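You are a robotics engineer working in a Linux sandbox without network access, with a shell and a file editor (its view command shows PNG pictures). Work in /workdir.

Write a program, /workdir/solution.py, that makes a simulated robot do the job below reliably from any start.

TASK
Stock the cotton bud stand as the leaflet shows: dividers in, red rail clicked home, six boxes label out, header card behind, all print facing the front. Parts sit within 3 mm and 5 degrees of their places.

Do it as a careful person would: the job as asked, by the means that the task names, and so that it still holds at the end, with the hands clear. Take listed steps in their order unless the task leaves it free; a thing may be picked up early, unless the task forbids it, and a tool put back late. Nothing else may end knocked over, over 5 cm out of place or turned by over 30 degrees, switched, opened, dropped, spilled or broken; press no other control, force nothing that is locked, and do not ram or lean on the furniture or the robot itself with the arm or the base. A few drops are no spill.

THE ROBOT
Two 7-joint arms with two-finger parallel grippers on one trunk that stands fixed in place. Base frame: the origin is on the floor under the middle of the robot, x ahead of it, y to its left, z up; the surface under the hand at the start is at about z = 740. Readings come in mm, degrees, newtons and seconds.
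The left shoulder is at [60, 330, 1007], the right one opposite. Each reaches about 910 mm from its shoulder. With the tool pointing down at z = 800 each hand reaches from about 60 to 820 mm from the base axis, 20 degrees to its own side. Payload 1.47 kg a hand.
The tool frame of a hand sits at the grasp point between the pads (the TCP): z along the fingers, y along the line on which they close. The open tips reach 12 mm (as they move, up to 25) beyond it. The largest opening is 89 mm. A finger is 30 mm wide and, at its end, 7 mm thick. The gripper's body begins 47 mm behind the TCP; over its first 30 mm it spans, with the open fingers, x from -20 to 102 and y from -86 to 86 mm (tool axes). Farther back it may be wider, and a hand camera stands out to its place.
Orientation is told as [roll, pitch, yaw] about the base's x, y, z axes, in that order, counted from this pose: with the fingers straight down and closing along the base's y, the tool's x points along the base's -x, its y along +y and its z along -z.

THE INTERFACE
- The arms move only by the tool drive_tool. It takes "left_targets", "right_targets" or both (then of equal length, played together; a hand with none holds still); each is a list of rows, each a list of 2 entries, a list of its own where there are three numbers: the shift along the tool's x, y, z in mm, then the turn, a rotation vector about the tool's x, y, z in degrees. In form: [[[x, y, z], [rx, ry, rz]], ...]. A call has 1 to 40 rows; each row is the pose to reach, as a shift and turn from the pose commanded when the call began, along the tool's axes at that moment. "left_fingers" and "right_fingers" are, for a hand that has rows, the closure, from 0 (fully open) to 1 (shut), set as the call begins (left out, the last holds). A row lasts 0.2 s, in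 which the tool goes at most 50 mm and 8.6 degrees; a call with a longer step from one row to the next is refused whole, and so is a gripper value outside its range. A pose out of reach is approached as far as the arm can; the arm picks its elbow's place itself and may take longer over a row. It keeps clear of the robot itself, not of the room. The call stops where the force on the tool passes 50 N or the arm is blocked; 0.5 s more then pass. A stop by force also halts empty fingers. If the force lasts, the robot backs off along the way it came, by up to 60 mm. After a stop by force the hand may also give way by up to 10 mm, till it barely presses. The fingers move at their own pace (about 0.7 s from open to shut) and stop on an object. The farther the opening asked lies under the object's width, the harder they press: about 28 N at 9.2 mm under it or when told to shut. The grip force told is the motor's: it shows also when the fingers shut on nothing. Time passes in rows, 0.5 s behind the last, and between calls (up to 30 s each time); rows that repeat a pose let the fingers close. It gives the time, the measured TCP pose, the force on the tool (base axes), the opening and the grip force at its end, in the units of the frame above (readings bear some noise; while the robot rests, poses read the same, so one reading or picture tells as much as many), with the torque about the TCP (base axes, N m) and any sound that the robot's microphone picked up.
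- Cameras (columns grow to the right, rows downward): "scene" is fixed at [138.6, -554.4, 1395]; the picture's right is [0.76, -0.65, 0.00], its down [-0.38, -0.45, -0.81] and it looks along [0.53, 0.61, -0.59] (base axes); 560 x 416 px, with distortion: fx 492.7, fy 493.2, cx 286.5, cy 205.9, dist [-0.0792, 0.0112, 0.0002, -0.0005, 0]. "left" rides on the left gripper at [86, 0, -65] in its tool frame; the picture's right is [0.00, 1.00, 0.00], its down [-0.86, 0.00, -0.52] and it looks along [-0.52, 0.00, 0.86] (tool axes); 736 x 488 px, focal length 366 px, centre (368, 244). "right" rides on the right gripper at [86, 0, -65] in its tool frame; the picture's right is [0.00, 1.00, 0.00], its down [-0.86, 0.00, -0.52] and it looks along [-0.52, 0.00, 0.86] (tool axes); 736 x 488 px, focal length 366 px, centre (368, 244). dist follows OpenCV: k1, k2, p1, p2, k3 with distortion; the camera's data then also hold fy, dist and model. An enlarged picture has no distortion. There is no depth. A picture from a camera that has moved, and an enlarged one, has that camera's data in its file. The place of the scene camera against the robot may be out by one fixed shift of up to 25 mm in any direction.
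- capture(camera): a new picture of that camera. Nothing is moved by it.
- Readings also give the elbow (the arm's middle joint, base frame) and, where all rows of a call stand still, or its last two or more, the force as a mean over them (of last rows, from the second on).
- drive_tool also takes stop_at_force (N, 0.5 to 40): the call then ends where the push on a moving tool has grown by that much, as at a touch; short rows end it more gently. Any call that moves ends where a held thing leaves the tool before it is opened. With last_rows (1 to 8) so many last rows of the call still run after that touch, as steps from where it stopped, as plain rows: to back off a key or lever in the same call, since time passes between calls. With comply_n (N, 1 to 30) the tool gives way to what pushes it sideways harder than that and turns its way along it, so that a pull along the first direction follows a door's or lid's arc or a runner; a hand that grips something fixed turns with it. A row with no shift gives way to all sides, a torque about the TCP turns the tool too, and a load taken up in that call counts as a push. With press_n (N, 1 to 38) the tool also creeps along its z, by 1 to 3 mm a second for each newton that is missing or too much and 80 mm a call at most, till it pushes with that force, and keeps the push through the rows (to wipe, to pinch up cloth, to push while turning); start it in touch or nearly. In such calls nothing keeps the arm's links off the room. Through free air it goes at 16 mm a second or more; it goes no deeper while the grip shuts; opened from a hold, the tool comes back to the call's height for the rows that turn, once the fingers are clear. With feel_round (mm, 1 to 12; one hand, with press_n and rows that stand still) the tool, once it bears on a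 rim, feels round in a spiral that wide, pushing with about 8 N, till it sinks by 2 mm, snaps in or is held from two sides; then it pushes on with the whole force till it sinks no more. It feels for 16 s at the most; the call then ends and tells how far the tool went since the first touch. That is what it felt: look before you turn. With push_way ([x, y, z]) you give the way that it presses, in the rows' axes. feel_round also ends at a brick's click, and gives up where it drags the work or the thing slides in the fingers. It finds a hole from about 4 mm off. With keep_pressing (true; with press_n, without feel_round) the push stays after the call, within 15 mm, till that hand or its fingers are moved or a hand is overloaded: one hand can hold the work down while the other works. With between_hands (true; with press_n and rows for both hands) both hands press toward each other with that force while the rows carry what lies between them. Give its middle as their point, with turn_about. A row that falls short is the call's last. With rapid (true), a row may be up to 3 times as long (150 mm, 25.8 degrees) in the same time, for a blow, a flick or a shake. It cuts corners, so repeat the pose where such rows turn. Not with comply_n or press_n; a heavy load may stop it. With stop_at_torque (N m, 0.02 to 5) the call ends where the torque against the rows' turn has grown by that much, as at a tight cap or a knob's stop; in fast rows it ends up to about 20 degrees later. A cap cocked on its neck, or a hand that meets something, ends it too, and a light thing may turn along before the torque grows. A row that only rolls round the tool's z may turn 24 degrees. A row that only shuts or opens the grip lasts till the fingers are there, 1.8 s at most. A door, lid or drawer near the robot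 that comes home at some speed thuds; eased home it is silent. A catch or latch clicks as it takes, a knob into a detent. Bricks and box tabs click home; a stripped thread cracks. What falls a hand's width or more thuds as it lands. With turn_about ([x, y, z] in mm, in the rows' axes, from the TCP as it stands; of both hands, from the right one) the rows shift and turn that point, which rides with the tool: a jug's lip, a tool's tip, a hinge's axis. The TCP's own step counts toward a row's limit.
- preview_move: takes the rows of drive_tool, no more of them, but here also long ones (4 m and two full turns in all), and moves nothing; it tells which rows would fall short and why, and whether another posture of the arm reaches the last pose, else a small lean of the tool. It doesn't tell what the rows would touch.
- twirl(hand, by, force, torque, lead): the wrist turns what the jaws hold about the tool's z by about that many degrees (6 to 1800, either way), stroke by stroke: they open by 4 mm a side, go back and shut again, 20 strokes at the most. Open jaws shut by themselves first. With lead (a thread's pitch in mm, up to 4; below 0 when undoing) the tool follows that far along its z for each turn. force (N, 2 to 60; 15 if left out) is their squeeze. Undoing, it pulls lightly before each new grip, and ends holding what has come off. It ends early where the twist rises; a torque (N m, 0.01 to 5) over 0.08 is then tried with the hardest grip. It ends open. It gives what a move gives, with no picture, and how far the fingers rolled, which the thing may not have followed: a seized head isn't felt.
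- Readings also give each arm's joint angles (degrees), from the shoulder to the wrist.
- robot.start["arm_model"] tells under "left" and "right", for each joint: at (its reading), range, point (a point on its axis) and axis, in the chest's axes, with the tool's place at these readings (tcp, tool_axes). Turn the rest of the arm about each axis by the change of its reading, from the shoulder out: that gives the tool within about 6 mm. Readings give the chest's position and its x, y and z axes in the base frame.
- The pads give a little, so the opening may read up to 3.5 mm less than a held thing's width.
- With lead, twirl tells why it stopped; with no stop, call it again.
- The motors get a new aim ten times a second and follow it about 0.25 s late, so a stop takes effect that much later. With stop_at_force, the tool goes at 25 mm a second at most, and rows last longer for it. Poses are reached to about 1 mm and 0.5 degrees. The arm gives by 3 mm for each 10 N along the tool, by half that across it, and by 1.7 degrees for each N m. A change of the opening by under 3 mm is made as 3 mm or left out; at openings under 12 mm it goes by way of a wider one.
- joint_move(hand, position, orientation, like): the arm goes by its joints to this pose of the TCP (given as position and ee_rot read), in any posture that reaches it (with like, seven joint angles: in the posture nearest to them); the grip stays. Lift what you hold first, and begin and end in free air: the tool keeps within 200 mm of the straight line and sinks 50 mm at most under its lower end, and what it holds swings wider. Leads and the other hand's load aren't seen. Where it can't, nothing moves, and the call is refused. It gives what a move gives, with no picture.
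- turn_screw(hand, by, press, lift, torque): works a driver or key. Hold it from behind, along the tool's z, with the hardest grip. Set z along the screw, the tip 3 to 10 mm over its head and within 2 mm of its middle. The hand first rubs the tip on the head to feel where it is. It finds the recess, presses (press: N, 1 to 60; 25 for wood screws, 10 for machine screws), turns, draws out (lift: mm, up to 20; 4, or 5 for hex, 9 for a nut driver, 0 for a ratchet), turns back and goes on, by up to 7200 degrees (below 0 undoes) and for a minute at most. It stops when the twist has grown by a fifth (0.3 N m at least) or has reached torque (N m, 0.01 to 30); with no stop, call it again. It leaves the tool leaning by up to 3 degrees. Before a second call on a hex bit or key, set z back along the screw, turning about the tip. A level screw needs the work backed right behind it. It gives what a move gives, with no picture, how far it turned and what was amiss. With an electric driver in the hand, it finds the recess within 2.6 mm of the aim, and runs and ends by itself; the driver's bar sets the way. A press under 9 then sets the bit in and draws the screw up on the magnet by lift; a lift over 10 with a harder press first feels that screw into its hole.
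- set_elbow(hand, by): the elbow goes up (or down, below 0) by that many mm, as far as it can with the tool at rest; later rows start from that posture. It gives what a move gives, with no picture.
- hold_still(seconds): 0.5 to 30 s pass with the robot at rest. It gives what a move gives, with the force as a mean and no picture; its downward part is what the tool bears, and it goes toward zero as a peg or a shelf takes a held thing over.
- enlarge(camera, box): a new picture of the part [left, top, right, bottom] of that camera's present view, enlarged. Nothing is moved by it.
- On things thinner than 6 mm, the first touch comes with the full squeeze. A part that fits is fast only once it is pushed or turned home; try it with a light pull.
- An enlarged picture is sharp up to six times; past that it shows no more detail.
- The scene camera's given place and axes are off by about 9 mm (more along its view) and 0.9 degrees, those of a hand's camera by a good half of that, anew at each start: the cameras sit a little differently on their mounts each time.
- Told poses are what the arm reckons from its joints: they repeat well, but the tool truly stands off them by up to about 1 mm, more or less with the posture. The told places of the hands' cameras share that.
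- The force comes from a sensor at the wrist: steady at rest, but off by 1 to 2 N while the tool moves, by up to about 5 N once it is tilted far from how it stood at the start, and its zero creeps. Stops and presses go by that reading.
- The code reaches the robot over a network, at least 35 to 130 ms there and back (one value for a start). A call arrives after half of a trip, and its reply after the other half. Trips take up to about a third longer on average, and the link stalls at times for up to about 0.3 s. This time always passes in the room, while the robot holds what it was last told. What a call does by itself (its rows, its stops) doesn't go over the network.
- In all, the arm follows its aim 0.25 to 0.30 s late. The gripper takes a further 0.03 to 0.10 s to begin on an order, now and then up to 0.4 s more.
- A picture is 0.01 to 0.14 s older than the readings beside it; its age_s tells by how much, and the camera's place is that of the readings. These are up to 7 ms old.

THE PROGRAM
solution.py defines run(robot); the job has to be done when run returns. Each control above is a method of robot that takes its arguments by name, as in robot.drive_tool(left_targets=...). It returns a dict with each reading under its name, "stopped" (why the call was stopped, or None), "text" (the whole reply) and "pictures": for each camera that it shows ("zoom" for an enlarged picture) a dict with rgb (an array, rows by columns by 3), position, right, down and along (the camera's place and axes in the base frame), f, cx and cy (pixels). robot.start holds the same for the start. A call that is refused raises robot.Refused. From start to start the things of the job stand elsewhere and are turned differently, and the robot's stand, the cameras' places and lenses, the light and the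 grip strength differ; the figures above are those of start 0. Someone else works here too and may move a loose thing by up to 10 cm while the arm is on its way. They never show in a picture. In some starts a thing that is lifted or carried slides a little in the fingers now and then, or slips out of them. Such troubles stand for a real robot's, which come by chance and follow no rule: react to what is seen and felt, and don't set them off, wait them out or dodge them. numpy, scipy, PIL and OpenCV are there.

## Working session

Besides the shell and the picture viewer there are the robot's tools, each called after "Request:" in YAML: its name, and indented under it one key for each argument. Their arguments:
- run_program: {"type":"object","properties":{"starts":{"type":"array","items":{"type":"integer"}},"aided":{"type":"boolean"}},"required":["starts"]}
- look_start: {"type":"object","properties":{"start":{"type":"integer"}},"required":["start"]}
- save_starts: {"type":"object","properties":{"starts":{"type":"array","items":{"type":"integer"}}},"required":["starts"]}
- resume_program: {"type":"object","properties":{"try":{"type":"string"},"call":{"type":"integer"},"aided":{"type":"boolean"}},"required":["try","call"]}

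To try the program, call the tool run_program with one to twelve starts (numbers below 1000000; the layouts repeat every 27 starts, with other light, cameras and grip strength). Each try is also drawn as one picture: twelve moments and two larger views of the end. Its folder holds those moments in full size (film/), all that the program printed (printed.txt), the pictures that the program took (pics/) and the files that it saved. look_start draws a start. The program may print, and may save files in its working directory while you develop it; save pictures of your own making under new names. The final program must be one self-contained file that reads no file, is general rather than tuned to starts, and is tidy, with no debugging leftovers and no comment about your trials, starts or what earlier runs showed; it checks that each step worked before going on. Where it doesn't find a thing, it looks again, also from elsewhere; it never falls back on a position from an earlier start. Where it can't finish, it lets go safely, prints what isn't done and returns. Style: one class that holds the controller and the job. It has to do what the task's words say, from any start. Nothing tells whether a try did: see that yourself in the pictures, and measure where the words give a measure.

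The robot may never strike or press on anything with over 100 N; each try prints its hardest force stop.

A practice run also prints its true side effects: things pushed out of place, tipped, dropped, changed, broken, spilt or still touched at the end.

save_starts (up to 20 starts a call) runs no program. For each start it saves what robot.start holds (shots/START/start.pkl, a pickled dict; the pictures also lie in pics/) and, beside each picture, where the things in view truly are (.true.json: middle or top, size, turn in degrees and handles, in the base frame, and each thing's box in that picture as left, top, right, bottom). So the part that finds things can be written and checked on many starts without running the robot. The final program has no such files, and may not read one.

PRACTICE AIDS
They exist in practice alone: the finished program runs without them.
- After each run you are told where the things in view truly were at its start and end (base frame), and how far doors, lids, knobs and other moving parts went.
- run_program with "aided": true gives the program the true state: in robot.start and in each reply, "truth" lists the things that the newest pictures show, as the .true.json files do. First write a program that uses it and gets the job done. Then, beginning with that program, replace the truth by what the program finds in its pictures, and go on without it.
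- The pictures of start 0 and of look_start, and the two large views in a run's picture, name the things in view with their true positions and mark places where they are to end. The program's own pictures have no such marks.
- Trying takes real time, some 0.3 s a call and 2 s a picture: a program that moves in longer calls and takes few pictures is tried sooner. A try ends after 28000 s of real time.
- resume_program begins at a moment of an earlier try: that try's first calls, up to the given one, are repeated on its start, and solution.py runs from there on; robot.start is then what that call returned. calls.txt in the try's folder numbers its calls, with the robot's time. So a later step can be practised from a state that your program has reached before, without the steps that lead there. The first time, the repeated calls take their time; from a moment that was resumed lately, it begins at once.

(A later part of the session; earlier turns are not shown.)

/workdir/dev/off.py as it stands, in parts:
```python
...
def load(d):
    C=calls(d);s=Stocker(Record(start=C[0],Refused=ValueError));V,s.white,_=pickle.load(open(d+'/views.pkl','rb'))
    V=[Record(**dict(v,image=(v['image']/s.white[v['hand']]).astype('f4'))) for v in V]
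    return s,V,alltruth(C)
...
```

```bash
cd /workdir && cat src/g_mending.py; sed -n 285,333p runs/056_start165/calls.txt | awk '{printf "%s %s %s | ", $1,$2,$4}'; ls runs/056_start165/pics | tail -20; cat dev/rec.py dev/try1.py res.sh
```

```text
    # ---- Finding what was moved or fell ----

    def lay(self, part, pose):
        """Notes where a part was let go or found, away from its rest."""
        standing = part.kind == 'box' and pose[2, 2] > 0.998 and abs(pose[2, 3] - TABLE) < 3
        vars(part).update(vars(self.thing(part.kind, pose, part.name)), before=part.before or moved(part))
        if not standing:
            steep = np.abs(pose[2, :3])
            vars(part).update(astray=True, pivot=part.model.middle, slack=np.r_[4 - 3.5 * steep, 0.15 + 3.85 * steep])

    def back_off(self):
        """Lets things come to rest, and raises a hand that is down among them."""
        self.settle(1.5)
        for hand in HANDS:
            mover, around = self.traveller(hand).bulk, self.obstacles(hand)
            if self.tool(hand)[2, 3] < TABLE + 300:
                for way in (60 * Z, -40 * self.tool(hand)[:3, 2]):
                    tools = between(self.aimed[hand], shift(*way) @ self.tool(hand), 10, 5)
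                    if clearance(mover, tools, around) > min(clearance(mover, [self.tool(hand)], around) - 1.5, 3):
                        self.play(hand, tools, touch=8)
                        break

    def examine(self):
        """Looks with both hands at the held part, which may have slid far in the fingers."""
        hand, middle = self.held.hand, centre(self.held.part)
        other = OTHER[hand]
        aside = self.look(other, middle, middle + (-130, 280 * SIDE[other], 150), 180)
        self.regard([self.picture(hand), aside])

    def circle(self, target, round_):
        """Views of a place from all sides that the nearer free hand gets to."""
        hand = 'left' if target[1] > self.things['stand'].pose[1, 3] - 60 else 'right'
        hand = OTHER[hand] if self.holds(hand) else hand
        self.watch(OTHER[hand])
        self.prepare(hand, FULL_OPENING)
        views = []
        for bearing, out in ((-110, 200), (-50, 210), (10, 230), (65, 210), (125, 170), (0, 20)):
            eye = target + carry(turn(Z, -SIDE[hand] * (bearing + 25 * round_)), (-out, 0, 350 - out / 3))
            with suppress(RuntimeError):
                views.append(self.look(hand, target, eye + 70 * (round_ % 2) * Z, 180))
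        if len(views) < 3:
            raise RuntimeError(f'the {hand} camera has too few places to look from')
        return views

    def review(self, views, place):
        """Follows the things near a place that have moved a little; gives those that no longer show there."""
        missed = []
        for thing in self.things.values():
            if (thing.lost or thing.kind == 'leaflet' or self.held and self.held.part is thing
                    or distance(place, solids_of([thing])) > 200):
                continue
            copies = [moved(thing)]
            self.fit(copies, views)
            if copies[0].count > 200:
                if copies[0].score < 0.65:
                    copies = self.refine(self.group(thing), views, 20, 9)
                if copies[0].score > 0.6:
                    for copy in copies:
                        self.things[copy.name].pose = copy.pose
                else:
                    missed.append(thing)
        return missed

    def massive(self, group, slots=True):
        """The other things that a group cannot reach into; the leaflet is hollow, and a plate goes into slots."""
        names, thin = [thing.name for thing in group] + ['leaflet'], slots and group[0].kind in RUB
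        return [other for other in self.things.values()
                if not other.lost and other.name not in names and (other.kind in LIFT or not thin)]

    def fits_in(self, group):
        """Whether things, as found, stay out of the others."""
        solids = np.vstack([solids_of(self.massive(group, slots=False)), bulk(self.fences, 1e4).solids])
        return all(distance(centre(thing), solids) > 0 for thing in group) and all(
            clearance(thing.model, [inv(other.pose) @ thing.pose], other.model) > -4
            for thing, other in product(group, self.massive(group)))

    def find_slid(self, thing, views):
        """Looks for a thing, with its rest, standing nearby on the table; tells whether it is there."""
        base = levelled(thing.pose)
        x, y = base[:2, 3]
        if thing.kind == 'box':
            group, yaws = [self.thing('box', name=thing.name)], np.arange(0, 360, 10)
        else:
            group = [moved(each, inv(base)) for each in self.group(thing)]
            yaws = np.degrees(np.arctan2(base[1, 0], base[0, 0])) + np.arange(-30, 31, 3)
        for copies in self.search(group, views, ((x - 150, x + 150), (y - 150, y + 150)), yaws):
            copies = [self.either_way(copy, views)[0] if copy.kind == 'divider' and copy.score < 0.68 else copy
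                      for copy in copies]
            self.note('slid?', *copies)
            if (copies[0].count > 80 and all(copy.score > 0.68 for copy in copies if copy.count > 80)
                    and self.fits_in(copies) and self.right_way_round(copies[0], views)[2, 2] > 0):
                for copy in self.seat(copies, views):
                    vars(self.things[copy.name]).update(vars(copy), lost=False, sought=0)
                return True
        return False

    @staticmethod
    def segments(view):
        """The straight edges in a view, each as the pixels of its ends."""
        red, green, _ = cv2.split(view.image)
        detector = cv2.createLineSegmentDetector(cv2.LSD_REFINE_STD, 0.8, 0.8, 1.2)
        found = [detector.detect(np.clip(channel, 0, 255).astype(np.uint8))[0]
                 for channel in (190 * np.sqrt(view.image.mean(2)), 128 + 80 * (red - green))]
        ends = np.vstack([each for each in found if each is not None]).reshape(-1, 2, 2) + 0.125
        return ends[np.linalg.norm(ends[:, 1] - ends[:, 0], axis=1) > 16]

    @staticmethod
    def crossings(views, segments):
        """The stretches of line over the table that a segment of one view and one of another would share."""
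        eyes = [view.camera[:3, 3] for view in views]
        rays = [np.dstack([(ends - view.centre) / view.f, np.ones((len(ends), 2))]) @ view.camera[:3, :3].T
                for view, ends in zip(views, segments)]
        planes, found = [unit(np.cross(ray[:, 0], ray[:, 1])) for ray in rays], []
        for i, j in combinations(range(len(views)), 2):
            a, b = np.nonzero(np.abs(planes[i] @ planes[j].T) < 0.94)
            along, ends = unit(np.cross(planes[i][a], planes[j][b]))[:, None], []
            for own, other, ray, plane in ((i, j, rays[i][a], planes[j][b]), (j, i, rays[j][b], planes[i][a])):
                depth = (plane @ (eyes[other] - eyes[own]))[:, None] / ((ray * plane[:, None]).sum(2) + 1e-9)
                ends.append(eyes[own] + ray * depth[..., None])
            spans = np.sort(((ends - ends[0][:, :1]) * along).sum(3), axis=2)
            shared = np.column_stack([spans[..., 0].max(0), spans[..., 1].min(0)])
            lines = ends[0][:, :1] + shared[..., None] * along
            found.append(lines[(np.diff(shared)[:, 0] > np.maximum(14, 0.3 * np.ptp(spans, axis=(0, 2))))
                               & (np.abs(lines - (600, 0, TABLE + 116)) < (420, 750, 115)).all((1, 2))])
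        return np.vstack(found)

    def strokes(self, views):
        """The straight edges in space that three views or more agree on and no known thing explains."""
        segments = [self.segments(view) for view in views]
        lines = self.crossings(views, segments)
        nearest, agreement = np.zeros((2, len(lines), len(views)))
        for (k, ends), first in product(enumerate(segments), range(0, len(lines), 1000)):
            some, along = slice(first, first + 1000), ends[:, 1] - ends[:, 0]
            pixels = np.float32(self.project(views[k], lines[some])[0].transpose(1, 0, 2))
            u, v = (pixels @ np.float32(axis.T) - np.float32((ends[:, 0] * axis).sum(1))
                    for axis in (unit(along), unit(along[:, ::-1] * (-1, 1))))
            overlap = np.minimum(u.max(0), np.linalg.norm(along, axis=1)) - np.maximum(u.min(0), 0)
            match = np.clip(2 * overlap / (np.abs(u[0] - u[1]) + 1), 0, 1) / (1 + (v ** 2).sum(0) ** 2 / 9)
            nearest[some, k], agreement[some, k] = match.argmax(1), match.max(1)
        worth = (agreement.sum(1) - 2) * np.linalg.norm(lines[:, 1] - lines[:, 0], axis=1) ** 0.25
        solids, used, chosen = self.screens([]), set(), []
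        for i in np.argsort(-worth)[:(agreement.sum(1) > 2.6).sum()]:
            own = {(k, nearest[i, k]) for k in np.nonzero(agreement[i] > 0.45)[0]} - used
            if len(own) > 2:
                used |= own
                if np.median(distance(np.linspace(*lines[i], 7), solids)) > 2.2:
                    chosen.append(i)
        return lines[chosen]

    @staticmethod
    def angles(lines):
        """For each two lines at an angle: a frame where they pass, and their angle, gap and extents from there."""
        frames, measures = [], []
        for (p, p_end), (q, q_end) in product(lines, lines):
            a, b = unit(p_end - p), unit(q_end - q)
            if abs(a @ b) < 0.87:
                normal = unit(np.cross(a, b))
                s, t, apart = np.linalg.solve(np.column_stack([a, -b, normal]), q - p)
                frames.append(frame(a, np.cross(normal, a), normal, p + s * a + apart / 2 * normal))
                measures.append((np.degrees(np.arccos(a @ b)), apart, s, t, (p_end - p) @ a - s, (q_end - q) @ b - t))
        return np.reshape(frames, (-1, 4, 4)), np.reshape(measures, (-1, 6))

    def guesses(self, model, lines):
        """The poses in which two edges of a shape cover two of these lines, those first that cover more."""
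        frames, measures = self.angles(np.vstack([model.lines, model.lines[:, ::-1]]))
        poses = [frames[:0]]
        for seen, measure in zip(*self.angles(lines[:110])):
            spare = measures - measure
            poses.append(seen @ inv(frames[(np.abs(spare[:, :2]) < (4, 2.5)).all(1) & (spare[:, 2:] > -7).all(1)]))
        poses = np.concatenate(poses)
        poses = poses[(poses[:, 2, :3] @ model.corners.T).min(1) + poses[:, 2, 3] > TABLE - 4]
        if not len(poses):
            return poses
        rounded = np.c_[poses[:, :3] @ (*model.middle, 1) / 4, poses[:, :3, :2].reshape(-1, 6) * 12].round()
        poses = poses[np.unique(rounded, axis=0, return_index=True)[1]]
        seen, own = (np.vstack([np.linspace(a, b, int(np.linalg.norm(b - a) / step) + 2) for a, b in each])
                     for each, step in ((lines, 5), (model.lines, 12)))
        misses = KDTree(seen).query([carry(pose, own) for pose in poses], distance_upper_bound=4)[0]
        return poses[np.argsort(-np.clip(4.5 - misses, 0, 2).sum(1))]

    def leaning(self, thing, views):
        """Copies of a thing in the poses that the straight edges in the views suggest, the likeliest first."""
        model, solids, rated = thing.model, self.screens([]), []
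        core = model.middle + 0.85 * (model.rims[::3] - model.middle)
        massive = solids_of(self.massive([thing]))
        free = (pose for pose in self.guesses(model, self.strokes(views))
                if distance(carry(pose, core), massive).min() > -8)
        for pose in islice(free, 250):
            guess = moved(thing, pose=pose)
            hits = self.scan([guess], views, shift(*centre(guess)), np.zeros((1, 2)), [0], 0, solids)
            rated.append((hits[0][0], guess))
        return [guess for _, guess in sorted(rated, key=lambda each: -each[0])]

    def lying(self, thing, views):
        """Copies of a thing where it seems to lie nearby on one of its sides, the likeliest first."""
        area, found = centre(thing)[:2, None] + (-200, 200), []
        for axis, degrees in [(X, 90), (X, -90)] + [(Y, 90), (Y, -90), (X, 180)] * (thing.kind == 'box'):
            pose, guess = turn(axis, degrees) @ shift(*-thing.model.middle), moved(thing)
            self.lay(guess, shift(z=-TABLE) @ grounded(pose, thing.model))
            found += [copy for copy, in self.search([guess], views, area, np.arange(0, 360, 9), tries=4)]
        return sorted(found, key=lambda copy: -copy.score)

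    def find_fallen(self, thing, views):
        """Looks for a thing that may lean or lie anyhow; tells whether it is there."""
        for source in (self.leaning, self.lying):
            found = []
            for guess in source(thing, views):
                if len(found) < 12 and all(max(gap(guess.pose, other.pose)) > 6 for other in found):
                    guess = moved(guess, pivot=thing.model.middle, slack=FREE)
                    self.fit([guess], views, (6, 4, 3))
                    guess.pose = self.right_way_round(guess, views, 0.1)
                    self.fit([guess], views, (4, 3, 2, 2))
                    found.append(guess)
            for guess in sorted(found, key=lambda guess: -guess.score * guess.count / (guess.count + 100)):
                self.note('fallen?', guess)
                if guess.score > 0.64 and guess.count > 150 and self.fits_in([guess]):
                    self.lay(thing, guess.pose)
                    return True
        return False

    def locate(self, thing, views):
        """Finds a lost thing in the views: in its place after all, standing as before, or fallen."""
        for slot in self.slots:
            if slot.part is thing and self.admit(slot, views):
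                return True
        former = thing.before if thing.astray and thing.kind != 'box' else thing
        found = self.find_slid(former, views) or thing.kind in LIFT and self.find_fallen(thing, views)
        for slot in self.slots:
            if found and slot.part is thing:
                slot.part = None
        return found

    def sort_out(self, thing, views):
        """Finds a lost thing and what it may have knocked about; tells whether the thing itself is found."""
        doubtful = [other for other in self.review(views, centre(thing)) if other.kind != 'stand']
        for other in doubtful:
            other.lost = True
        found = self.locate(thing, views)
        for other in doubtful:
            other.lost = False
        for other in self.review(views, centre(thing)):
            other.lost = True
            self.locate(other, views)
            other.lost = False
        return found

    def find_again(self, thing):
        """Looks for a lost thing, each time from or at another place."""
        around = ((0, 0), (0, 0), (-170, 0), (-40, 190), (-40, -190))[thing.sought % 5]
        views = self.circle(np.r_[centre(thing)[:2] + around, TABLE + 40], thing.sought)
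        thing.sought += 1
        if not self.sort_out(thing, views):
            raise RuntimeError(f'the {thing.name} is not to be found')

    # ---- Drawing a part into the open ----

    def pulls(self, hand, part):
        """Free shifts of a part along the table, those first that end nearer to the arm and with more room."""
        beside = joined([(thing.model, thing.pose) for thing in self.things.values() if thing is not part]
                        + [(bulk(self.fences, 1e4), np.eye(4))])
        first, found = clearance(part.model, [part.pose], beside), []
        for bearing in range(0, 360, 20):
            for length in range(10, 150, 10):
                pull = carry(turn(Z, bearing), length * X)
                room = clearance(part.model, [shift(*pull) @ part.pose], beside, 40)
                if room < min(first - 3, 4):
                    break
                reach = np.linalg.norm((centre(part) + pull - self.arms[hand].points[0])[:2])
                if length in (50, 90, 140):
                    found.append((max(reach - 560, 0) / 40 - room / 15 + length / 200, pull))
        return [pull for _, pull in sorted(found, key=lambda each: each[0])]

    def plan_drag(self, hand, part):
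        """Poses in which shut fingertips come down on a part's top, draw it along and rise again; or None."""
        around, outward = self.obstacles(hand, part.name, arm=False), centre(part) - self.arms[hand].points[0]
        facing = turn(Z, np.degrees(np.arctan2(outward[1], outward[0])))
        tools = np.array([shift(z=15 * np.sin(np.radians(tilt))) @ facing @ turn(Z, yaw) @ turn(Y, -tilt)
                          @ frame(*TOOL_DOWN, 0 * X) @ turn(Z, spin) @ shift(z=-fingertip(0))
                          for tilt, yaw, spin in product(range(0, 61, 10), (0, 25, -25, 50, -50), (180, 0))])
        for pull in self.pulls(hand, part)[4 * self.stuck:][:6]:
            column = centre(part) + 12 * unit(pull) + np.outer(np.arange(100), Z)
            top = column[np.argmax(distance(column, solids_of([part])) > 0)]
            way = Record(poses=[shift(*top + step) for step in (30 * Z, 0 * Z, pull, pull + 30 * Z)], cost=0)
            costs = self.effort(hand, way, tools)
            moves = (Record(tools=[pose @ tools[i] for pose in way.poses], pull=pull)
                     for i in np.argsort(costs)[:np.isfinite(costs).sum()])
            free = (move for move in moves if clearance(gripper(0), through(move.tools, 15, 5), around) > 2)
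            move = self.reachable(hand, islice(free, 8), around)
            if move:
                return move
        return None

    def drag(self, hand, part, move):
        """Draws a part along the table, harder if it stuck before, and looks where it has come to lie."""
        first = centre(part)
        self.go_home(OTHER[hand])
        self.prepare(hand, 0)
        self.travel(hand, move.tools[0], move.posture)
        if not self.drive(hand, shift(z=-6) @ move.tools[1], pace=3, touch=3):
            start = self.aimed[hand]
            self.play(hand, between(start, shift(*move.pull) @ start, 5, 5), press_n=4 + 2 * self.stuck,
                      push_way=(-start[2, :3]).tolist())
            part.pose = shift(*(self.tool(hand) - start)[:2, 3]) @ part.pose
            self.aimed[hand] = self.tool(hand)
        part.lost = True
        self.drive(hand, shift(z=35) @ self.aimed[hand], pace=8)
        self.find_again(part)
        self.stuck = self.stuck + 1 if np.linalg.norm(centre(part) - first) < 10 else 0

    # ---- Changing the hold ----

    def meeting(self, grasp):
        """Where both hands can hold the held part, the other one with this grasp: each one's pose and posture."""
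        giver, part = self.held.hand, self.held.part
        grips = {giver: self.held.grasp, OTHER[giver]: grasp}
        left, right = (grips[hand].tool for hand in HANDS)
        facing = Rotation.align_vectors([(0, -1, -0.8), (0, 1, -0.8), Y], [
            unit(left[:3, 2]), unit(right[:3, 2]), (left - right)[:3, 3] / 200 + 1e-3])[0].as_matrix()
        around = self.obstacles(giver, arm=False)
        for pitch, yaw, ahead in product((-30, 0, -60, 30, -85), (0, 25, -25), (480, 400, 560)):
            pose = (shift(ahead, 0, TABLE + 340) @ turn(Z, yaw) @ turn(Y, pitch) @ frame(*facing.T, 0 * X)
                    @ shift(*-(left + right)[:3, 3] / 2))
            tools = {hand: [pose @ grips[hand].tool @ shift(z=-back) for back in (0, 90)] for hand in HANDS}
            if clearance(part.model, [pose], around, 30) < 30:
                continue
            first = self.posture_for(giver, tools[giver], around)
            if first is None:
                continue
            beside = joined([(around, np.eye(4)), (self.limb(giver, first, grips[giver].width), np.eye(4))])
            second = self.posture_for(OTHER[giver], tools[OTHER[giver]][::-1], beside)
            if second is not None:
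                return (tools[giver][0], first), (tools[OTHER[giver]][1], second)
        return None

    def handovers(self, slot):
        """Grasps for the free hand beside the holding one; last come those that only leave the part's top free."""
        held, taker, ways = self.held, OTHER[self.held.hand], self.ways_into(slot)
        giver = joined([(gripper(held.grasp.width + 14), held.grasp.tool)])
        around = self.obstacles(taker, held.part.name, arm=False)
        options = [grasp for grasp in grasps(slot.kind, True)
                   if grasp.width == held.part.model.thickness and grasp.depth > 12]
        tools = np.array([grasp.tool for grasp in options])
        interim = tools[:, 2, 2] > 0.2
        costs = np.where(interim, 50, self.effort(taker, ways[0], tools)) + [grasp.cost for grasp in options]
        for i in np.argsort(costs)[:np.isfinite(costs).sum()]:
            entry = between(tools[i] @ shift(z=-90), tools[i], 15, 5)
            mover = gripper(options[i].width + 20)
            if (clearance(mover, entry, giver, 18) >= 18 and clearance(mover, entry[-1:], held.part.model) >= 8
                    and (interim[i] or self.way_for(taker, slot.kind, options[i], ways, around, 3))):
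                yield options[i]

    def hand_over(self, slot):
        """Passes the held plate to the other hand."""
        giver, part, taker = self.held.hand, self.held.part, OTHER[self.held.hand]
        for grasp in islice(self.handovers(slot), 3 * max(self.setbacks - 1, 0), 60):
            meeting = self.meeting(grasp)
            if meeting:
                break
        else:
            raise RuntimeError(f'the {part.name} cannot be handed over')
        self.note('hand over', to_step(self.held.grasp.tool), to_step(grasp.tool))
        self.go_home(taker)
        self.fingers(taker, grasp.width + 20)
        self.travel(giver, *meeting[0])
        self.travel(taker, *meeting[1])
        self.settle()
        self.regard([self.picture(giver), self.picture(taker)])
        held, tool = self.held, part.pose @ grasp.tool
        if gap(self.tool(taker), tool @ shift(z=-90))[1] > 30:
            raise RuntimeError(f'the {part.name} is held another way round')
        take = Record(tools=[tool @ shift(z=-90), tool], opening=grasp.width + 20, way=Record(lean=0))
        self.move(taker, take.tools[0], pace=6, touch=6)
        self.pinch(taker, part, grasp, take)
        self.let_go(held, held.grasp.width + 14)
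        self.go_home(giver)
285 559.7 drive_tool | 286 562.5 joint_move | 287 565.3 joint_move | 288 567.0 drive_tool | 289 568.6 drive_tool | 290 570.5 joint_move | 291 571.7 hold_still | 292 571.8 capture | 293 572.9 drive_tool | 294 576.0 drive_tool | 295 577.9 drive_tool | 296 579.1 drive_tool | 297 580.4 drive_tool | 298 584.2 drive_tool | 299 587.2 drive_tool | 300 589.4 hold_still | 301 592.4 drive_tool | 302 594.1 drive_tool | 303 597.6 joint_move | 304 598.8 hold_still | 305 598.9 capture | 306 600.5 joint_move | 307 601.6 hold_still | 308 601.8 capture | 309 603.4 joint_move | 310 605.0 joint_move | 311 606.1 hold_still | 312 606.3 capture | 313 609.1 joint_move | 314 611.9 joint_move | 315 614.7 joint_move | 316 615.8 hold_still | 317 616.0 capture | 318 617.9 joint_move | 319 619.0 hold_still | 320 619.1 capture | 321 621.1 joint_move | 322 622.2 hold_still | 323 622.4 capture | 324 636.8 joint_move | 325 638.1 drive_tool | 326 640.1 joint_move | 327 642.1 joint_move | 328 644.0 joint_move | 329 646.0 drive_tool | 330 647.1 hold_still | 331 647.2 capture | 332 648.3 drive_tool | 333 652.8 drive_tool | 322_right.json
322_right.png
323_zoom.json
323_zoom.png
332_left.json
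332_left.png
346_left.json
346_left.png
349_left.json
349_left.png
353_left.json
353_left.png
358_left.json
358_left.png
361_left.json
361_left.png
365_left.json
365_left.png
373_left.json
373_left.png
import pickle, time, traceback
np.set_printoptions(precision=2, suppress=True, linewidth=200)
class Rec:
    """records every call and reply for offline replay"""
    def __init__(s, robot):
        s.robot = robot; s.Refused = robot.Refused; s.start = robot.start; s.n = 0; s.truth = robot.start.get('truth')
        s.f = open('calls.pkl', 'wb'); pickle.dump(robot.start, s.f); s.log = open('log.txt', 'w')
    def __getattr__(s, name):
        def call(**kw):
            s.n += 1
            try:
                r = getattr(s.robot, name)(**kw)
            except s.Refused as e:
                pickle.dump((name, kw, str(e)), s.f); s.f.flush(); s.say('REFUSED', name, e); raise
            pickle.dump((name, kw, r), s.f); s.f.flush()
            if r.get('truth'): s.truth = r['truth']
            h = kw.get('hand') or kw.get('camera') or ('left' if 'left_targets' in kw else 'right' if 'right_targets' in kw else None)
            if name in ('capture', 'enlarge') or not h: s.say(' ', name, h or '')
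            else:
                extra = [l for l in r['text'].split('\n') if 'heard' in l.lower() or 'click' in l.lower() or 'thud' in l.lower() or 'short' in l.lower()]
                s.say(' ', name, h, 't', r['time_s'], r[h + '_position'], r[h + '_ee_rot'], 'q', [round(a) for a in r[h + '_joint angles']], 'F', r[h + '_wrist_force'], 'w', r[h + '_grip_width'], r[h + '_grip_force'], (r['stopped'] or '')[:70], extra or '')
            return r
        return call
    def say(s, *a):
        print(s.n, *a, file=s.log, flush=True)
def desc(t):
    if isinstance(t, Record) and hasattr(t, 'pose'):
        p = t.pose; e = Rotation.from_matrix(p[:3, :3]).as_euler('xyz', degrees=True)
        return f'[{t.name} {p[:3,3].round(1)} {e.round(1)} s={t.score:.2f} n={t.count}]'
    return round(t, 2) if isinstance(t, float) else t
def snap(s, r, **more):
    pickle.dump(dict({k: v for k, v in vars(s).items() if k not in ('robot', 'troubles', 'note', 'state', 'dropping', 'draw_stand')}, start0=r.start, **more), open(f'snap{r.n}.pkl', 'wb'))
RESUME = None
import os, builtins
cv2.setNumThreads(1)
try:
    import threadpoolctl; threadpoolctl.threadpool_limits(1)
except Exception: pass
class Dev(Stocker):
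    def note(s, *a): s.robot.say('#', *map(desc, a))
    def advance(s):
        snap(s, s.robot)
        try: return super().advance()
        except Exception: s.note(traceback.format_exc(-3)); raise
def begin(robot, cls):
    r = Rec(robot)
    if RESUME:
        d = pickle.load(open(RESUME, 'rb')); r.start = d.pop('start0'); r.n = int(RESUME.split('snap')[1][:-4])
        s = cls(r); vars(s).update(d); s.state = robot.start
        s.settle(); s.aimed = {h: s.tool(h) for h in HANDS}
    else: s = cls(r)
    return s
def run(robot):
    s = begin(robot, Dev)
    try: s.work()
    finally: print('cpu', round(time.process_time()), 'calls', s.robot.n)
#!/bin/bash
# res.sh run call [tail]: build with resume from snapshot
sed "s#^RESUME = None#RESUME = '/workdir/runs/$1/snap$2.pkl'#" ${3:-dev/try1.py} > /tmp/tail.py; python build.py dev/rec.py /tmp/tail.py
```

```bash
cd /workdir && cp solution.py old/solution_056.py && cat > solution.py <<'E'
def run(robot):
    s = robot.start
    for k, v in s.items():
        if k not in ('pictures', 'arm_model', 'text', 'truth'): print(k, v)
    import pickle; pickle.dump(s, open('state.pkl','wb'))
    r = robot.capture(camera='left'); r = robot.capture(camera='scene'); r = robot.capture(camera='right')
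    r = robot.hold_still(seconds=0.5)
    pickle.dump(r, open('state2.pkl','wb'))
E
cat src/e_planning.py | head -120
```

```text
    # ---- Planning a grasp for both ends of a trip ----

    @staticmethod
    def places():
        """The places in the stand, in the leaflet's order, each with the ways that lead into it.

        A way lists the part's poses in the stand's frame, from above the place to where it is let
        go; at its mouth, the part's lead is about to enter. Long plates enter with a corner first.
        Leaning forward on the way leaves the fingers room behind a box, and spares the arm some reach.
        """
        def slot(kind, place, ways, lead=0 * X):
            return Record(kind=kind, place=place, ways=ways, lead=lead, part=None, sits=None)

        def way(place, steps, mouth, lead=0 * X):
            poses = [shift(x, y, z - place[2, 3]) @ place @ turn(Y, -tilt, lead) for x, y, z, tilt in steps]
            return [Record(poses=poses, mouth=mouth, cost=0)]

        slots = []
        for x in (LANE / 2, -LANE / 2):
            place = shift(x, -1.6, DIVIDER_SEAT) @ turn(Z, 90)
            steps = [(0, y, z, 0) for y, z in ((-3.5, HIGH_FLOOR + 28), (-3.5, HIGH_FLOOR + 3), (-3.5, LOW_FLOOR - 3),
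                                               (0, LOW_FLOOR - 3), (0, DIVIDER_SEAT))]
            slots.append(slot('divider', place, way(place, steps, 1), 30 * X))
        place, lead = shift(0, GROOVE_Y, RAIL_SEAT), -169 * X
        steps = ((4.5, -6, LOW_FLOOR + 26, 3.6), (4.5, -6, LOW_FLOOR + 3, 3.6), (4.5, 0, LOW_FLOOR + 3, 3.6),
                 (4.5, 0, LOW_FLOOR - 4, 3.6), (-3, 0, LOW_FLOOR - 4, 3.6), (-2.8, 0, LOW_FLOOR - 6, 0),
                 (-2.6, 0, RAIL_SEAT + 1, 0))
        slots.append(slot('rail', place, way(place, steps, 2, lead), lead))
        for front, back, floor, wall, over in ((1.15, 48.6, HIGH_FLOOR, RIB, DIVIDER_SEAT + 108),
                                               (GROOVE_Y + 3, -20.05, LOW_FLOOR, RAIL_SEAT + 32 - LOW_FLOOR, 98)):
            for x in (0, -LANE - 0.1, LANE + 0.1):
                ways = []
                for lean in (0, 3, 6, 8, 10, 12, 16, 20, 24):
                    overhang = wall * np.tan(np.radians(lean))
                    play = max((back - front - 43 - overhang) / 2, 0.9)
                    steps = [(play, over + 20), (play, over)]
                    if overhang > 2.5:
                        steps += [(play, floor + 2), (-1, floor + 2)]
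                    poses = [shift(x, front + overhang + y, z) @ turn(X, lean) @ shift(y=21.5)
                             for y, z in steps + [(steps[-1][0], floor)]]
                    if overhang < 4:
                        ways.append(Record(poses=poses, mouth=1, cost=(lean + 2 * overhang) / 7))
                slots.append(slot('box', shift(x, (front + back) / 2, floor), ways))
        place, lead = shift(0, CARD_Y, CARD_SEAT), -100 * X
        steps = ((4, 0, HIGH_FLOOR + 95, 2), (4, 0, HIGH_FLOOR + 3, 2), (4, 0, HIGH_FLOOR - 4, 2),
                 (-1.5, 0, HIGH_FLOOR - 4, 2), (-1.5, 0, HIGH_FLOOR - 5, 0), (0, 0, CARD_SEAT, 0))
        ways = way(place, steps, 1, lead)
        ways[0].poses[0] = ways[0].poses[0] @ turn(X, 12)
        ways[0].poses[-1] = ways[0].poses[-1] @ turn(X, 0.6, 15 * Z)
        return slots + [slot('card', place, ways, lead)]

    def ways_into(self, slot, stand=None):
        stand = self.things['stand'].pose if stand is None else stand
        return [Record(**dict(vars(way), poses=[stand @ pose for pose in way.poses])) for way in slot.ways]

    def spots(self, part):
        """Ways to set a part down on free table near the stand: a box upright or on one end, a plate leaning low."""
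        stand, taken, ways = self.things['stand'].pose, [], []
        stances = {(0, 0): 0, (0, 90): 5, (0, -90): 5} if part.kind == 'box' else {
            (lean, tilt): 4 - abs(lean) / 20 for lean in (-80, -50, 0, 50, 80) for tilt in (0, 90, 180, 270)}
        around = joined([(thing.model, thing.pose) for thing in self.things.values() if thing is not part]
                        + [(bulk(self.fences, 1e4), np.eye(4))])
        places = block(np.arange(360, 700, 20), np.arange(-400, 540, 20), [TABLE])
        room = distance(places + 8 * Z, around.solids)
        costs = (np.linalg.norm(places - centre(part), axis=1) / 300 + np.abs(places - stand[:3, 3])[:, 1] / 200
                 + places[:, 0] / 300 - np.minimum(room, 110) / 30)
        for i in np.argsort(costs):
            if room[i] > 45 and len(taken) < 4 and all(np.linalg.norm(places[i] - other) > 90 for other in taken):
                taken.append(places[i])
                for yaw, ((lean, tilt), price) in product(np.arange(-180, 180, 30), stances.items()):
                    pose = frame(*levelled(stand)[:3, :3].T, places[i]) @ turn(Z, yaw) @ turn(X, lean) @ turn(Y, tilt)
                    pose = grounded(pose @ shift(*-part.model.middle), part.model)
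                    if clearance(part.model, [pose], around, 25) >= 22:
                        ways.append(Record(poses=[shift(z=22) @ pose, pose], mouth=0,
                                           cost=costs[i] - costs.min() + (price or abs(yaw) / 60)))
        return ways

    def approaches(self, part, anyhow):
        """The poses in which the fingers meet a part and lift it, clear of the stand if it is in there.

        Anyhow, they may meet a far box askew, as if it leaned toward the robot.
        """
        found, rise, stand = [], LIFT[part.kind], joined([(SHAPES['stand'], self.things['stand'].pose)])
        while part.astray and rise < 70 and clearance(part.model, [shift(z=rise) @ part.pose], stand) < 0:
            rise += 10
        for lean in (0, 5, -5, 10, -10, 15, -15, 20, -20) if anyhow and part.kind == 'box' and not part.astray else [0]:
            pose = (part.pose if part.astray else upright(part.pose)) @ turn(X, lean, 60 * Z)
            found.append(Record(poses=[pose, shift(z=rise) @ pose], lean=lean, cost=abs(lean) / 5))
        return found

    def effort(self, hand, way, tools, reach=WRIST_REACH):
        """What a way costs with each of these grasps; infinite where the arm cannot get there from above."""
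        tools = np.array([pose @ tools for pose in way.poses])
        stretch = self.stretch(hand, tools).max(0)
        nearest = self.off_column(hand, tools[..., :3, 3] - 247 * tools[..., :3, 2]).min(0)
        lowest = (tools[..., 2, :3] @ BODY_CORNERS.T + tools[..., 2, 3:]).min((0, -1))
        tilt = np.degrees(np.arccos(np.clip(-tools[-1, ..., 2, 2], -1, 1)))
        cost = (way.cost + tilt / 40 + np.maximum(tilt - 50, 0) / 25 + np.maximum(stretch - 620, 0) / 25
                + np.maximum(stretch - 633, 0) / 6 + 2 * self.failures(hand, tools[0]))
        return np.where((stretch < reach) & (nearest > COLUMN + 20) & (tilt < 92) & (lowest > TABLE), cost, np.inf)

    def plan_take(self, hand, thing, grasp, ways, around, budget=np.inf, room=3.0):
        """The cheapest free way to close the fingers on a part with this grasp, or None.

        A grasp by the very tips is for a plate that lies flat; they then go down to what it lies on.
        """
        own, stub = joined([(thing.model, thing.pose)]), 5 * (grasp.depth < 6)
        for way in ways:
            cost = float(self.effort(hand, way, grasp.tool, UTMOST_REACH))
            tool, lifted = (pose @ grasp.tool for pose in way.poses)
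            if cost >= budget or clearance(gripper(grasp.width, stub), [tool], around) < room:
                continue
            for spare in (22, 32, 45, 14, 10) if thing.kind == 'box' else (20, 14, 10, 7):
                opening = min(grasp.width + spare, 88)
                mover, before = gripper(opening, stub), tool @ withdrawn(thing.kind, grasp, 20)
                deepest = tool @ shift(z=(fingertip(grasp.width) - fingertip(opening)) * (stub > 0))
                entry = between(before, deepest, 10, 5)[::-1]
                if (clearance(gripper(opening), [tool], own) >= min(4, spare / 2.5)
                        and clearance(mover, entry[:1], around) >= room
```

Request:
resume_program:
  try: "056_start165"
  call: 344
  aided: true

```text
start 165: the program ran to its end; ended at 689 s after 4 calls; force stops 0; side effects: none; picture: runs/057_start165/film.png
truly, at the start (base frame, mm): cotton bud stand middle [633.0, -50.0, 780.0], turned -89.0 degrees; lane divider middle [685.0, 366.0, 798.0], turned 16.0 degrees; lane divider middle [742.0, -439.0, 798.0], turned -30.0 degrees; header card middle [674.0, 405.0, 841.0], turned 16.0 degrees; new bud box middle [476.0, 215.0, 778.0], turned -83.0 degrees; new bud box middle [563.0, 227.0, 778.0], turned 72.0 degrees; new bud box middle [800.0, 216.0, 778.0], turned 31.0 degrees; new bud box middle [503.0, -302.0, 778.0], turned 64.0 degrees; new bud box middle [606.0, -354.0, 778.0], turned -86.0 degrees; new bud box middle [695.0, -299.0, 778.0], turned -109.0 degrees; price rail middle [459.0, -37.0, 761.0], turned -81.0 degrees; rail rest middle [459.0, -37.0, 747.0], turned -81.0 degrees; card rest middle [680.0, 385.0, 755.0], turned 16.0 degrees
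truly, at the end (base frame, mm): cotton bud stand middle [633.0, -50.0, 780.0], turned -89.0 degrees; lane divider middle [630.0, 7.0, 798.0], turned 1.0 degrees; lane divider middle [633.0, -107.0, 799.0], turned 1.0 degrees; header card middle [753.0, 427.0, 863.0], turned 16.0 degrees; new bud box middle [656.0, 66.0, 844.0], turned -89.0 degrees; new bud box middle [359.0, 240.0, 793.0], turned 166.0 degrees; new bud box middle [800.0, 216.0, 778.0], turned 31.0 degrees; new bud box middle [503.0, -302.0, 778.0], turned 64.0 degrees; new bud box middle [660.0, -164.0, 844.0], turned -89.0 degrees; new bud box middle [658.0, -51.0, 844.0], turned -89.0 degrees; price rail middle [563.0, -52.0, 762.0], turned -89.0 degrees; rail rest middle [459.0, -37.0, 747.0], turned -81.0 degrees; card rest middle [680.0, 384.0, 755.0], turned 16.0 degrees; large wash carton middle [400.0, 628.0, 807.0], turned -96.0 degrees; price card middle [290.0, 630.0, 776.0], turned -180.0 degrees; price card rest middle [290.0, 630.0, 751.0], turned -180.0 degrees
stopped None
time_s 687.0
left_position [415.1, 241.0, 836.4]
left_ee_rot [0.0, -45.0, -178.9]
left_wrist_force [0.4, 0.3, -0.4]
left_mean force [0.24, 0.07, -0.42]
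left_ft_torque [-0.05, 0.09, 0.04]
left_grip_width 65.1
left_grip_force 0.0
left_joint angles [-0.9, 60.0, 19.7, 71.0, 175.2, -94.8, -161.2]
left_elbow [339.0, 317.0, 1111.1]
right_position [399.8, -329.8, 1160.3]
right_ee_rot [0.3, 0.1, 179.8]
right_wrist_force [-0.1, 0.1, 0.5]
right_mean force [-0.26, -0.02, 0.42]
right_ft_torque [-0.03, -0.02, 0.0]
right_grip_width 88.7
right_grip_force 0.1
right_joint angles [-0.2, -23.7, 0.3, 108.1, -0.1, 95.6, 0.2]
right_elbow [-9.8, -329.0, 1296.0]
chest position [0.1, -0.0, 1007.1]
chest axes [[1.0, 0.0, 0.0], [0.0, 1.0, 0.0], [0.0, 0.0, 1.0]]
```

```bash
cd /workdir && ls runs/057_start165 runs/057_start165/pics; python -c "
import pickle
s=pickle.load(open('runs/057_start165/state.pkl','rb'))
print(s.keys())
import glob
s0=pickle.load(open(glob.glob('shots/0/start.pkl')[0],'rb'))
print(s0['arm_model']['left'])
"; sed -n 120,215p src/e_planning.py; grep -n "^[A-Z_, ]* = " src/a_shapes.py
```

```text
runs/057_start165:
calls.txt
film
film.png
pics
printed.txt
solution.py
state.pkl
state2.pkl

runs/057_start165/pics:
389_left.json
389_left.png
390_scene.json
390_scene.png
391_right.json
391_right.png
dict_keys(['stopped', 'text', 'time_s', 'left_position', 'left_ee_rot', 'left_wrist_force', 'left_mean force', 'left_ft_torque', 'left_grip_width', 'left_grip_force', 'left_joint angles', 'left_elbow', 'right_position', 'right_ee_rot', 'right_wrist_force', 'right_mean force', 'right_ft_torque', 'right_grip_width', 'right_grip_force', 'right_joint angles', 'right_elbow', 'chest position', 'chest axes', 'truth', 'pictures', 'arm_model'])
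{'at': [75.36, -28.89, -44.95, 124.57, -20.45, 77.56, -141.19], 'range': [[-175.0, 175.0], [-116.0, 118.0], [-175.0, 175.0], [-3.0, 181.0], [-175.0, 175.0], [-95.0, 178.0], [-175.0, 175.0]], 'point': [[60.0, 330.0, 0.0], [60.0, 330.0, 0.0], [24.2, 467.0, 256.5], [68.3, 444.9, 274.5], [358.1, 246.6, 271.7], [358.1, 246.6, 271.7], [417.4, 198.9, 174.7]], 'axis': [[0.0, 0.0, -1.0], [0.9676, 0.2527, 0.0], [0.1221, -0.4674, -0.8756], [0.5285, 0.7773, -0.3413], [-0.761, 0.612, 0.2153], [0.6267, 0.7793, 0.0], [-0.0002, 0.0002, 1.0]], 'slides': [False, False, False, False, False, False, False], 'tcp': [417.4, 198.9, 24.9], 'tool_axes': [[-1.0, -0.0001, -0.0002], [-0.0001, 1.0, -0.0002], [0.0002, -0.0002, -1.0]]}
                        and clearance(mover, entry[:1], around) >= room
                        and clearance(mover, entry + [before, lifted], around) >= room):
                    return Record(way=way, tools=[before, tool, lifted], opening=opening,
                                  cost=cost + (spare < 20) * 0.4 + (spare < 10) * 2)
        return None

    def puts(self, hand, kind, grasp, ways, around, budget=np.inf, room=3.0, tries=16):
        """Free ways to bring a part so held to its place, the cheapest first."""
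        costs = [float(self.effort(hand, way, grasp.tool, UTMOST_REACH)) for way in ways]
        for i in np.argsort(costs)[:tries]:
            if costs[i] >= budget:
                break
            tools = [pose @ grasp.tool for pose in ways[i].poses]
            if clearance(gripper(grasp.width), tools[::-1], around) < room + 0.5:
                continue
            away = tools[-1] @ withdrawn(kind, grasp, 12)
            wanted = 14 + int(150 * abs(tools[-1][2, 1])) * (kind == 'box')
            for spare in (wanted, 22, 14, 10, 7) if kind == 'box' else (14, 10):
                opening = min(grasp.width + min(spare, wanted), 88)
                if clearance(gripper(opening), between(away, tools[-1], 12, 5), around) >= room - 0.5:
                    yield Record(way=ways[i], tools=tools + [away], opening=opening, cost=costs[i] + (spare < 10) * 0.3)
                    break

    def reachable(self, hand, moves, around):
        """The first of these moves that the arm gets through, with its posture; or None."""
        for move in moves:
            move.posture = self.posture_for(hand, move.tools, around)
            if move.posture is not None:
                return move
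        return None

    def way_for(self, hand, kind, grasp, ways, around, room):
        return self.reachable(hand, self.puts(hand, kind, grasp, ways, around, room=room, tries=120), around)

    def connects(self, hand, part, grasp, take, put, around):
        """Whether there is a route from where a part is lifted to where it is put, and to a part astray at all."""
        bulk_ = joined([(gripper(grasp.width), np.eye(4)), (part.model, inv(grasp.tool))])
        lifted = Record(hand=hand, pose=take.tools[-1], joints=self.follow(hand, take.posture, take.tools, around),
                        loaded=True, bulk=bulk_)
        pose, joints = self.home(hand)
        empty = Record(hand=hand, pose=pose, joints=joints, loaded=False, bulk=gripper(take.opening))
        return self.route(lifted, put.tools[0], put.posture, around) and (
            not part.astray or self.route(empty, take.tools[0], take.posture, self.obstacles(hand, arm=False)))

    def plan(self, hand, part, ways, budget=12.0, anyhow=False, routed=True):
        """The cheapest grasp with which a hand can take a part and bring it along one of the ways, or None."""
        options, around, best = grasps(part.kind, anyhow), self.obstacles(hand, part.name, arm=False), None
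        tools = np.array([grasp.tool for grasp in options])
        approaches = self.approaches(part, anyhow)
        taking = np.min([self.effort(hand, way, tools) for way in approaches], axis=0)
        putting = np.full(len(options), np.inf)
        near = taking < budget
        for way in ways:
            putting[near] = np.minimum(putting[near], self.effort(hand, way, tools[near]))
        prices = np.array([grasp.cost for grasp in options])
        least = prices + taking + putting
        refusals = 0
        for i in np.argsort(least):
            if least[i] >= budget or refusals > 50:
                break
            grasp = options[i]
            take = self.plan_take(hand, part, grasp, approaches, around, budget - prices[i] - putting[i])
            puts = take and self.puts(hand, part.kind, grasp, ways, around, budget - prices[i] - take.cost)
            first = puts and next(puts, None)
            if not first:
                continue
            put = self.reachable(hand, [take], around) and self.reachable(hand, chain([first], islice(puts, 5)), around)
            if not put:
                refusals += 1
                continue
            spin = abs(take.posture[6]) + abs(put.posture[6]) + abs(take.posture[6] - put.posture[6])
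            cost = prices[i] + take.cost + put.cost + spin / 30
            if cost < budget:
                if routed and not self.connects(hand, part, grasp, take, put, around):
                    refusals += 7
                    continue
                best = Record(hand=hand, part=part, grasp=grasp, take=take, put=put, anyhow=anyhow, cost=cost)
                budget = cost - 0.1
        return best

    def hands_for(self, part):
        """The hands that may go for a part, the nearer one first; none reaches far over to the other one's side."""
        aside = (centre(part) - self.things['stand'].pose[:3, 3])[1]
        return [hand for hand in HANDS[::1 if aside > 0 else -1] if SIDE[hand] * aside > -130]

    def choose(self, parts, ways, budget=12.0, anyhow=False):
        """The cheapest plan for any of these parts."""
        best = None
        for part in parts:
            for hand in self.hands_for(part):
                best = self.plan(hand, part, ways, best.cost if best else budget, anyhow) or best
        return best
22:X, Y, Z = np.eye(3)
23:HANDS = ('left', 'right')
24:OTHER = {'left': 'right', 'right': 'left'}
25:SIDE = {'left': 1, 'right': -1}
26:TABLE = 740.0
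27:TOOL_DOWN = np.diag([-1.0, 1.0, -1.0])
28:FULL_OPENING = 88.7
29:COLUMN, WRIST_REACH, UTMOST_REACH = 165.0, 641.0, 647.0
32:LOW_FLOOR, HIGH_FLOOR, RIB = 18.0, 66.0, 6.0
33:DIVIDER_SEAT, RAIL_SEAT, CARD_SEAT = 6.0, 6.0, 36.0
34:LANE = 115.0
35:GROOVE_Y, CARD_Y = -70.3, 71.3
36:REST_SLOT = 20.0
37:LIFT = {'divider': 32, 'rail': 20, 'box': 14, 'card': 32}
38:RUB = {'divider': 1.6, 'rail': 2.2, 'card': 3.0}
41:FIXED, LOOSE = (1e-3, 1e-3), (1.0, 0.15)
42:FREE = np.full(6, 4.0)
45:GREY = np.array([1, 1, 1]) / 3
46:DARK = -GREY
47:YELLOW = np.array([0.4, 0.4, -0.8])
48:RED = np.array([0.8, -1.6, 0.8])
49:WOOD = np.array([0.9, 0.0, -0.9])
50:ANY = np.zeros(3)
321:SHAPES = {
334:BODY_CORNERS = np.vstack([block((-22, 22), (-52, 52), [-47]), [(110, 0, -58)]])
335:FOREARM = bulk([block((-55, 405), (-55, 55), (-55, 55))], 25)
```

```bash
cd /workdir && cat > solution.py <<'E'
def run(robot):
    s = robot.start
    print([s[k] for k in ('left_position', 'left_ee_rot', 'left_joint angles', 'left_elbow', 'left_grip_width')])
    import pickle; pickle.dump(s, open('state.pkl','wb'))
E
head -c 600 runs/056_start165/calls.txt; ls runs/056_start165
```

```text
1 3.6 s joint_move
2 4.7 s hold_still
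3 4.8 s capture
4 6.3 s joint_move
5 7.5 s hold_still
6 7.6 s capture
7 9.8 s joint_move
8 11.9 s joint_move
9 13.0 s hold_still
10 13.2 s capture
11 14.7 s joint_move
12 15.8 s hold_still
13 15.9 s capture
14 21.8 s joint_move
15 23.9 s joint_move
16 25.0 s hold_still
17 25.1 s capture
18 27.3 s joint_move
19 28.4 s hold_still
20 28.6 s capture
21 31.1 s joint_move
22 33.5 s joint_move
23 34.7 s hold_still
24 34.8 s capture
25 36.3 s joint_move
26 37.8 s joint_move
27 39.0 s hold_still
28 39.1 s capture
29 43.2 s joint_move
30 46.7 s joint_move
31 49.1 s calls.txt
film
film.png
pics
printed.txt
solution.py
```

Request:
resume_program:
  try: "056_start165"
  call: 337

```text
start 165: the program ran to its end; ended at 661 s after 0 calls; force stops 0; side effects: bs buds1 is still touched; picture: runs/058_start165/film.png
truly, at the start (base frame, mm): cotton bud stand middle [633.0, -50.0, 780.0], turned -89.0 degrees; lane divider middle [685.0, 366.0, 798.0], turned 16.0 degrees; lane divider middle [742.0, -439.0, 798.0], turned -30.0 degrees; header card middle [674.0, 405.0, 841.0], turned 16.0 degrees; new bud box middle [476.0, 215.0, 778.0], turned -83.0 degrees; new bud box middle [563.0, 227.0, 778.0], turned 72.0 degrees; new bud box middle [800.0, 216.0, 778.0], turned 31.0 degrees; new bud box middle [503.0, -302.0, 778.0], turned 64.0 degrees; new bud box middle [606.0, -354.0, 778.0], turned -86.0 degrees; new bud box middle [695.0, -299.0, 778.0], turned -109.0 degrees; price rail middle [459.0, -37.0, 761.0], turned -81.0 degrees; rail rest middle [459.0, -37.0, 747.0], turned -81.0 degrees; card rest middle [680.0, 385.0, 755.0], turned 16.0 degrees
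truly, at the end (base frame, mm): cotton bud stand middle [633.0, -50.0, 780.0], turned -89.0 degrees; lane divider middle [630.0, 7.0, 798.0], turned 1.0 degrees; lane divider middle [633.0, -107.0, 799.0], turned 1.0 degrees; header card middle [753.0, 427.0, 863.0], turned 16.0 degrees; new bud box middle [656.0, 66.0, 844.0], turned -89.0 degrees; new bud box middle [543.0, 215.0, 803.0], turned 10.0 degrees; new bud box middle [800.0, 216.0, 778.0], turned 31.0 degrees; new bud box middle [503.0, -302.0, 778.0], turned 64.0 degrees; new bud box middle [660.0, -164.0, 844.0], turned -89.0 degrees; new bud box middle [658.0, -51.0, 844.0], turned -89.0 degrees; price rail middle [563.0, -52.0, 762.0], turned -89.0 degrees; card rest middle [680.0, 384.0, 755.0], turned 16.0 degrees; rail rest middle [459.0, -37.0, 747.0], turned -81.0 degrees; leaflet middle [871.0, -62.0, 873.0], turned -89.0 degrees; large wash carton middle [400.0, 628.0, 807.0], turned -96.0 degrees
[[545.9, 215.3, 812.6], [0.1, 45.1, -170.2], [38.9, 24.1, -6.6, 144.4, 50.7, -35.2, -10.1], [194.0, 229.9, 1253.0], 76.0]
```

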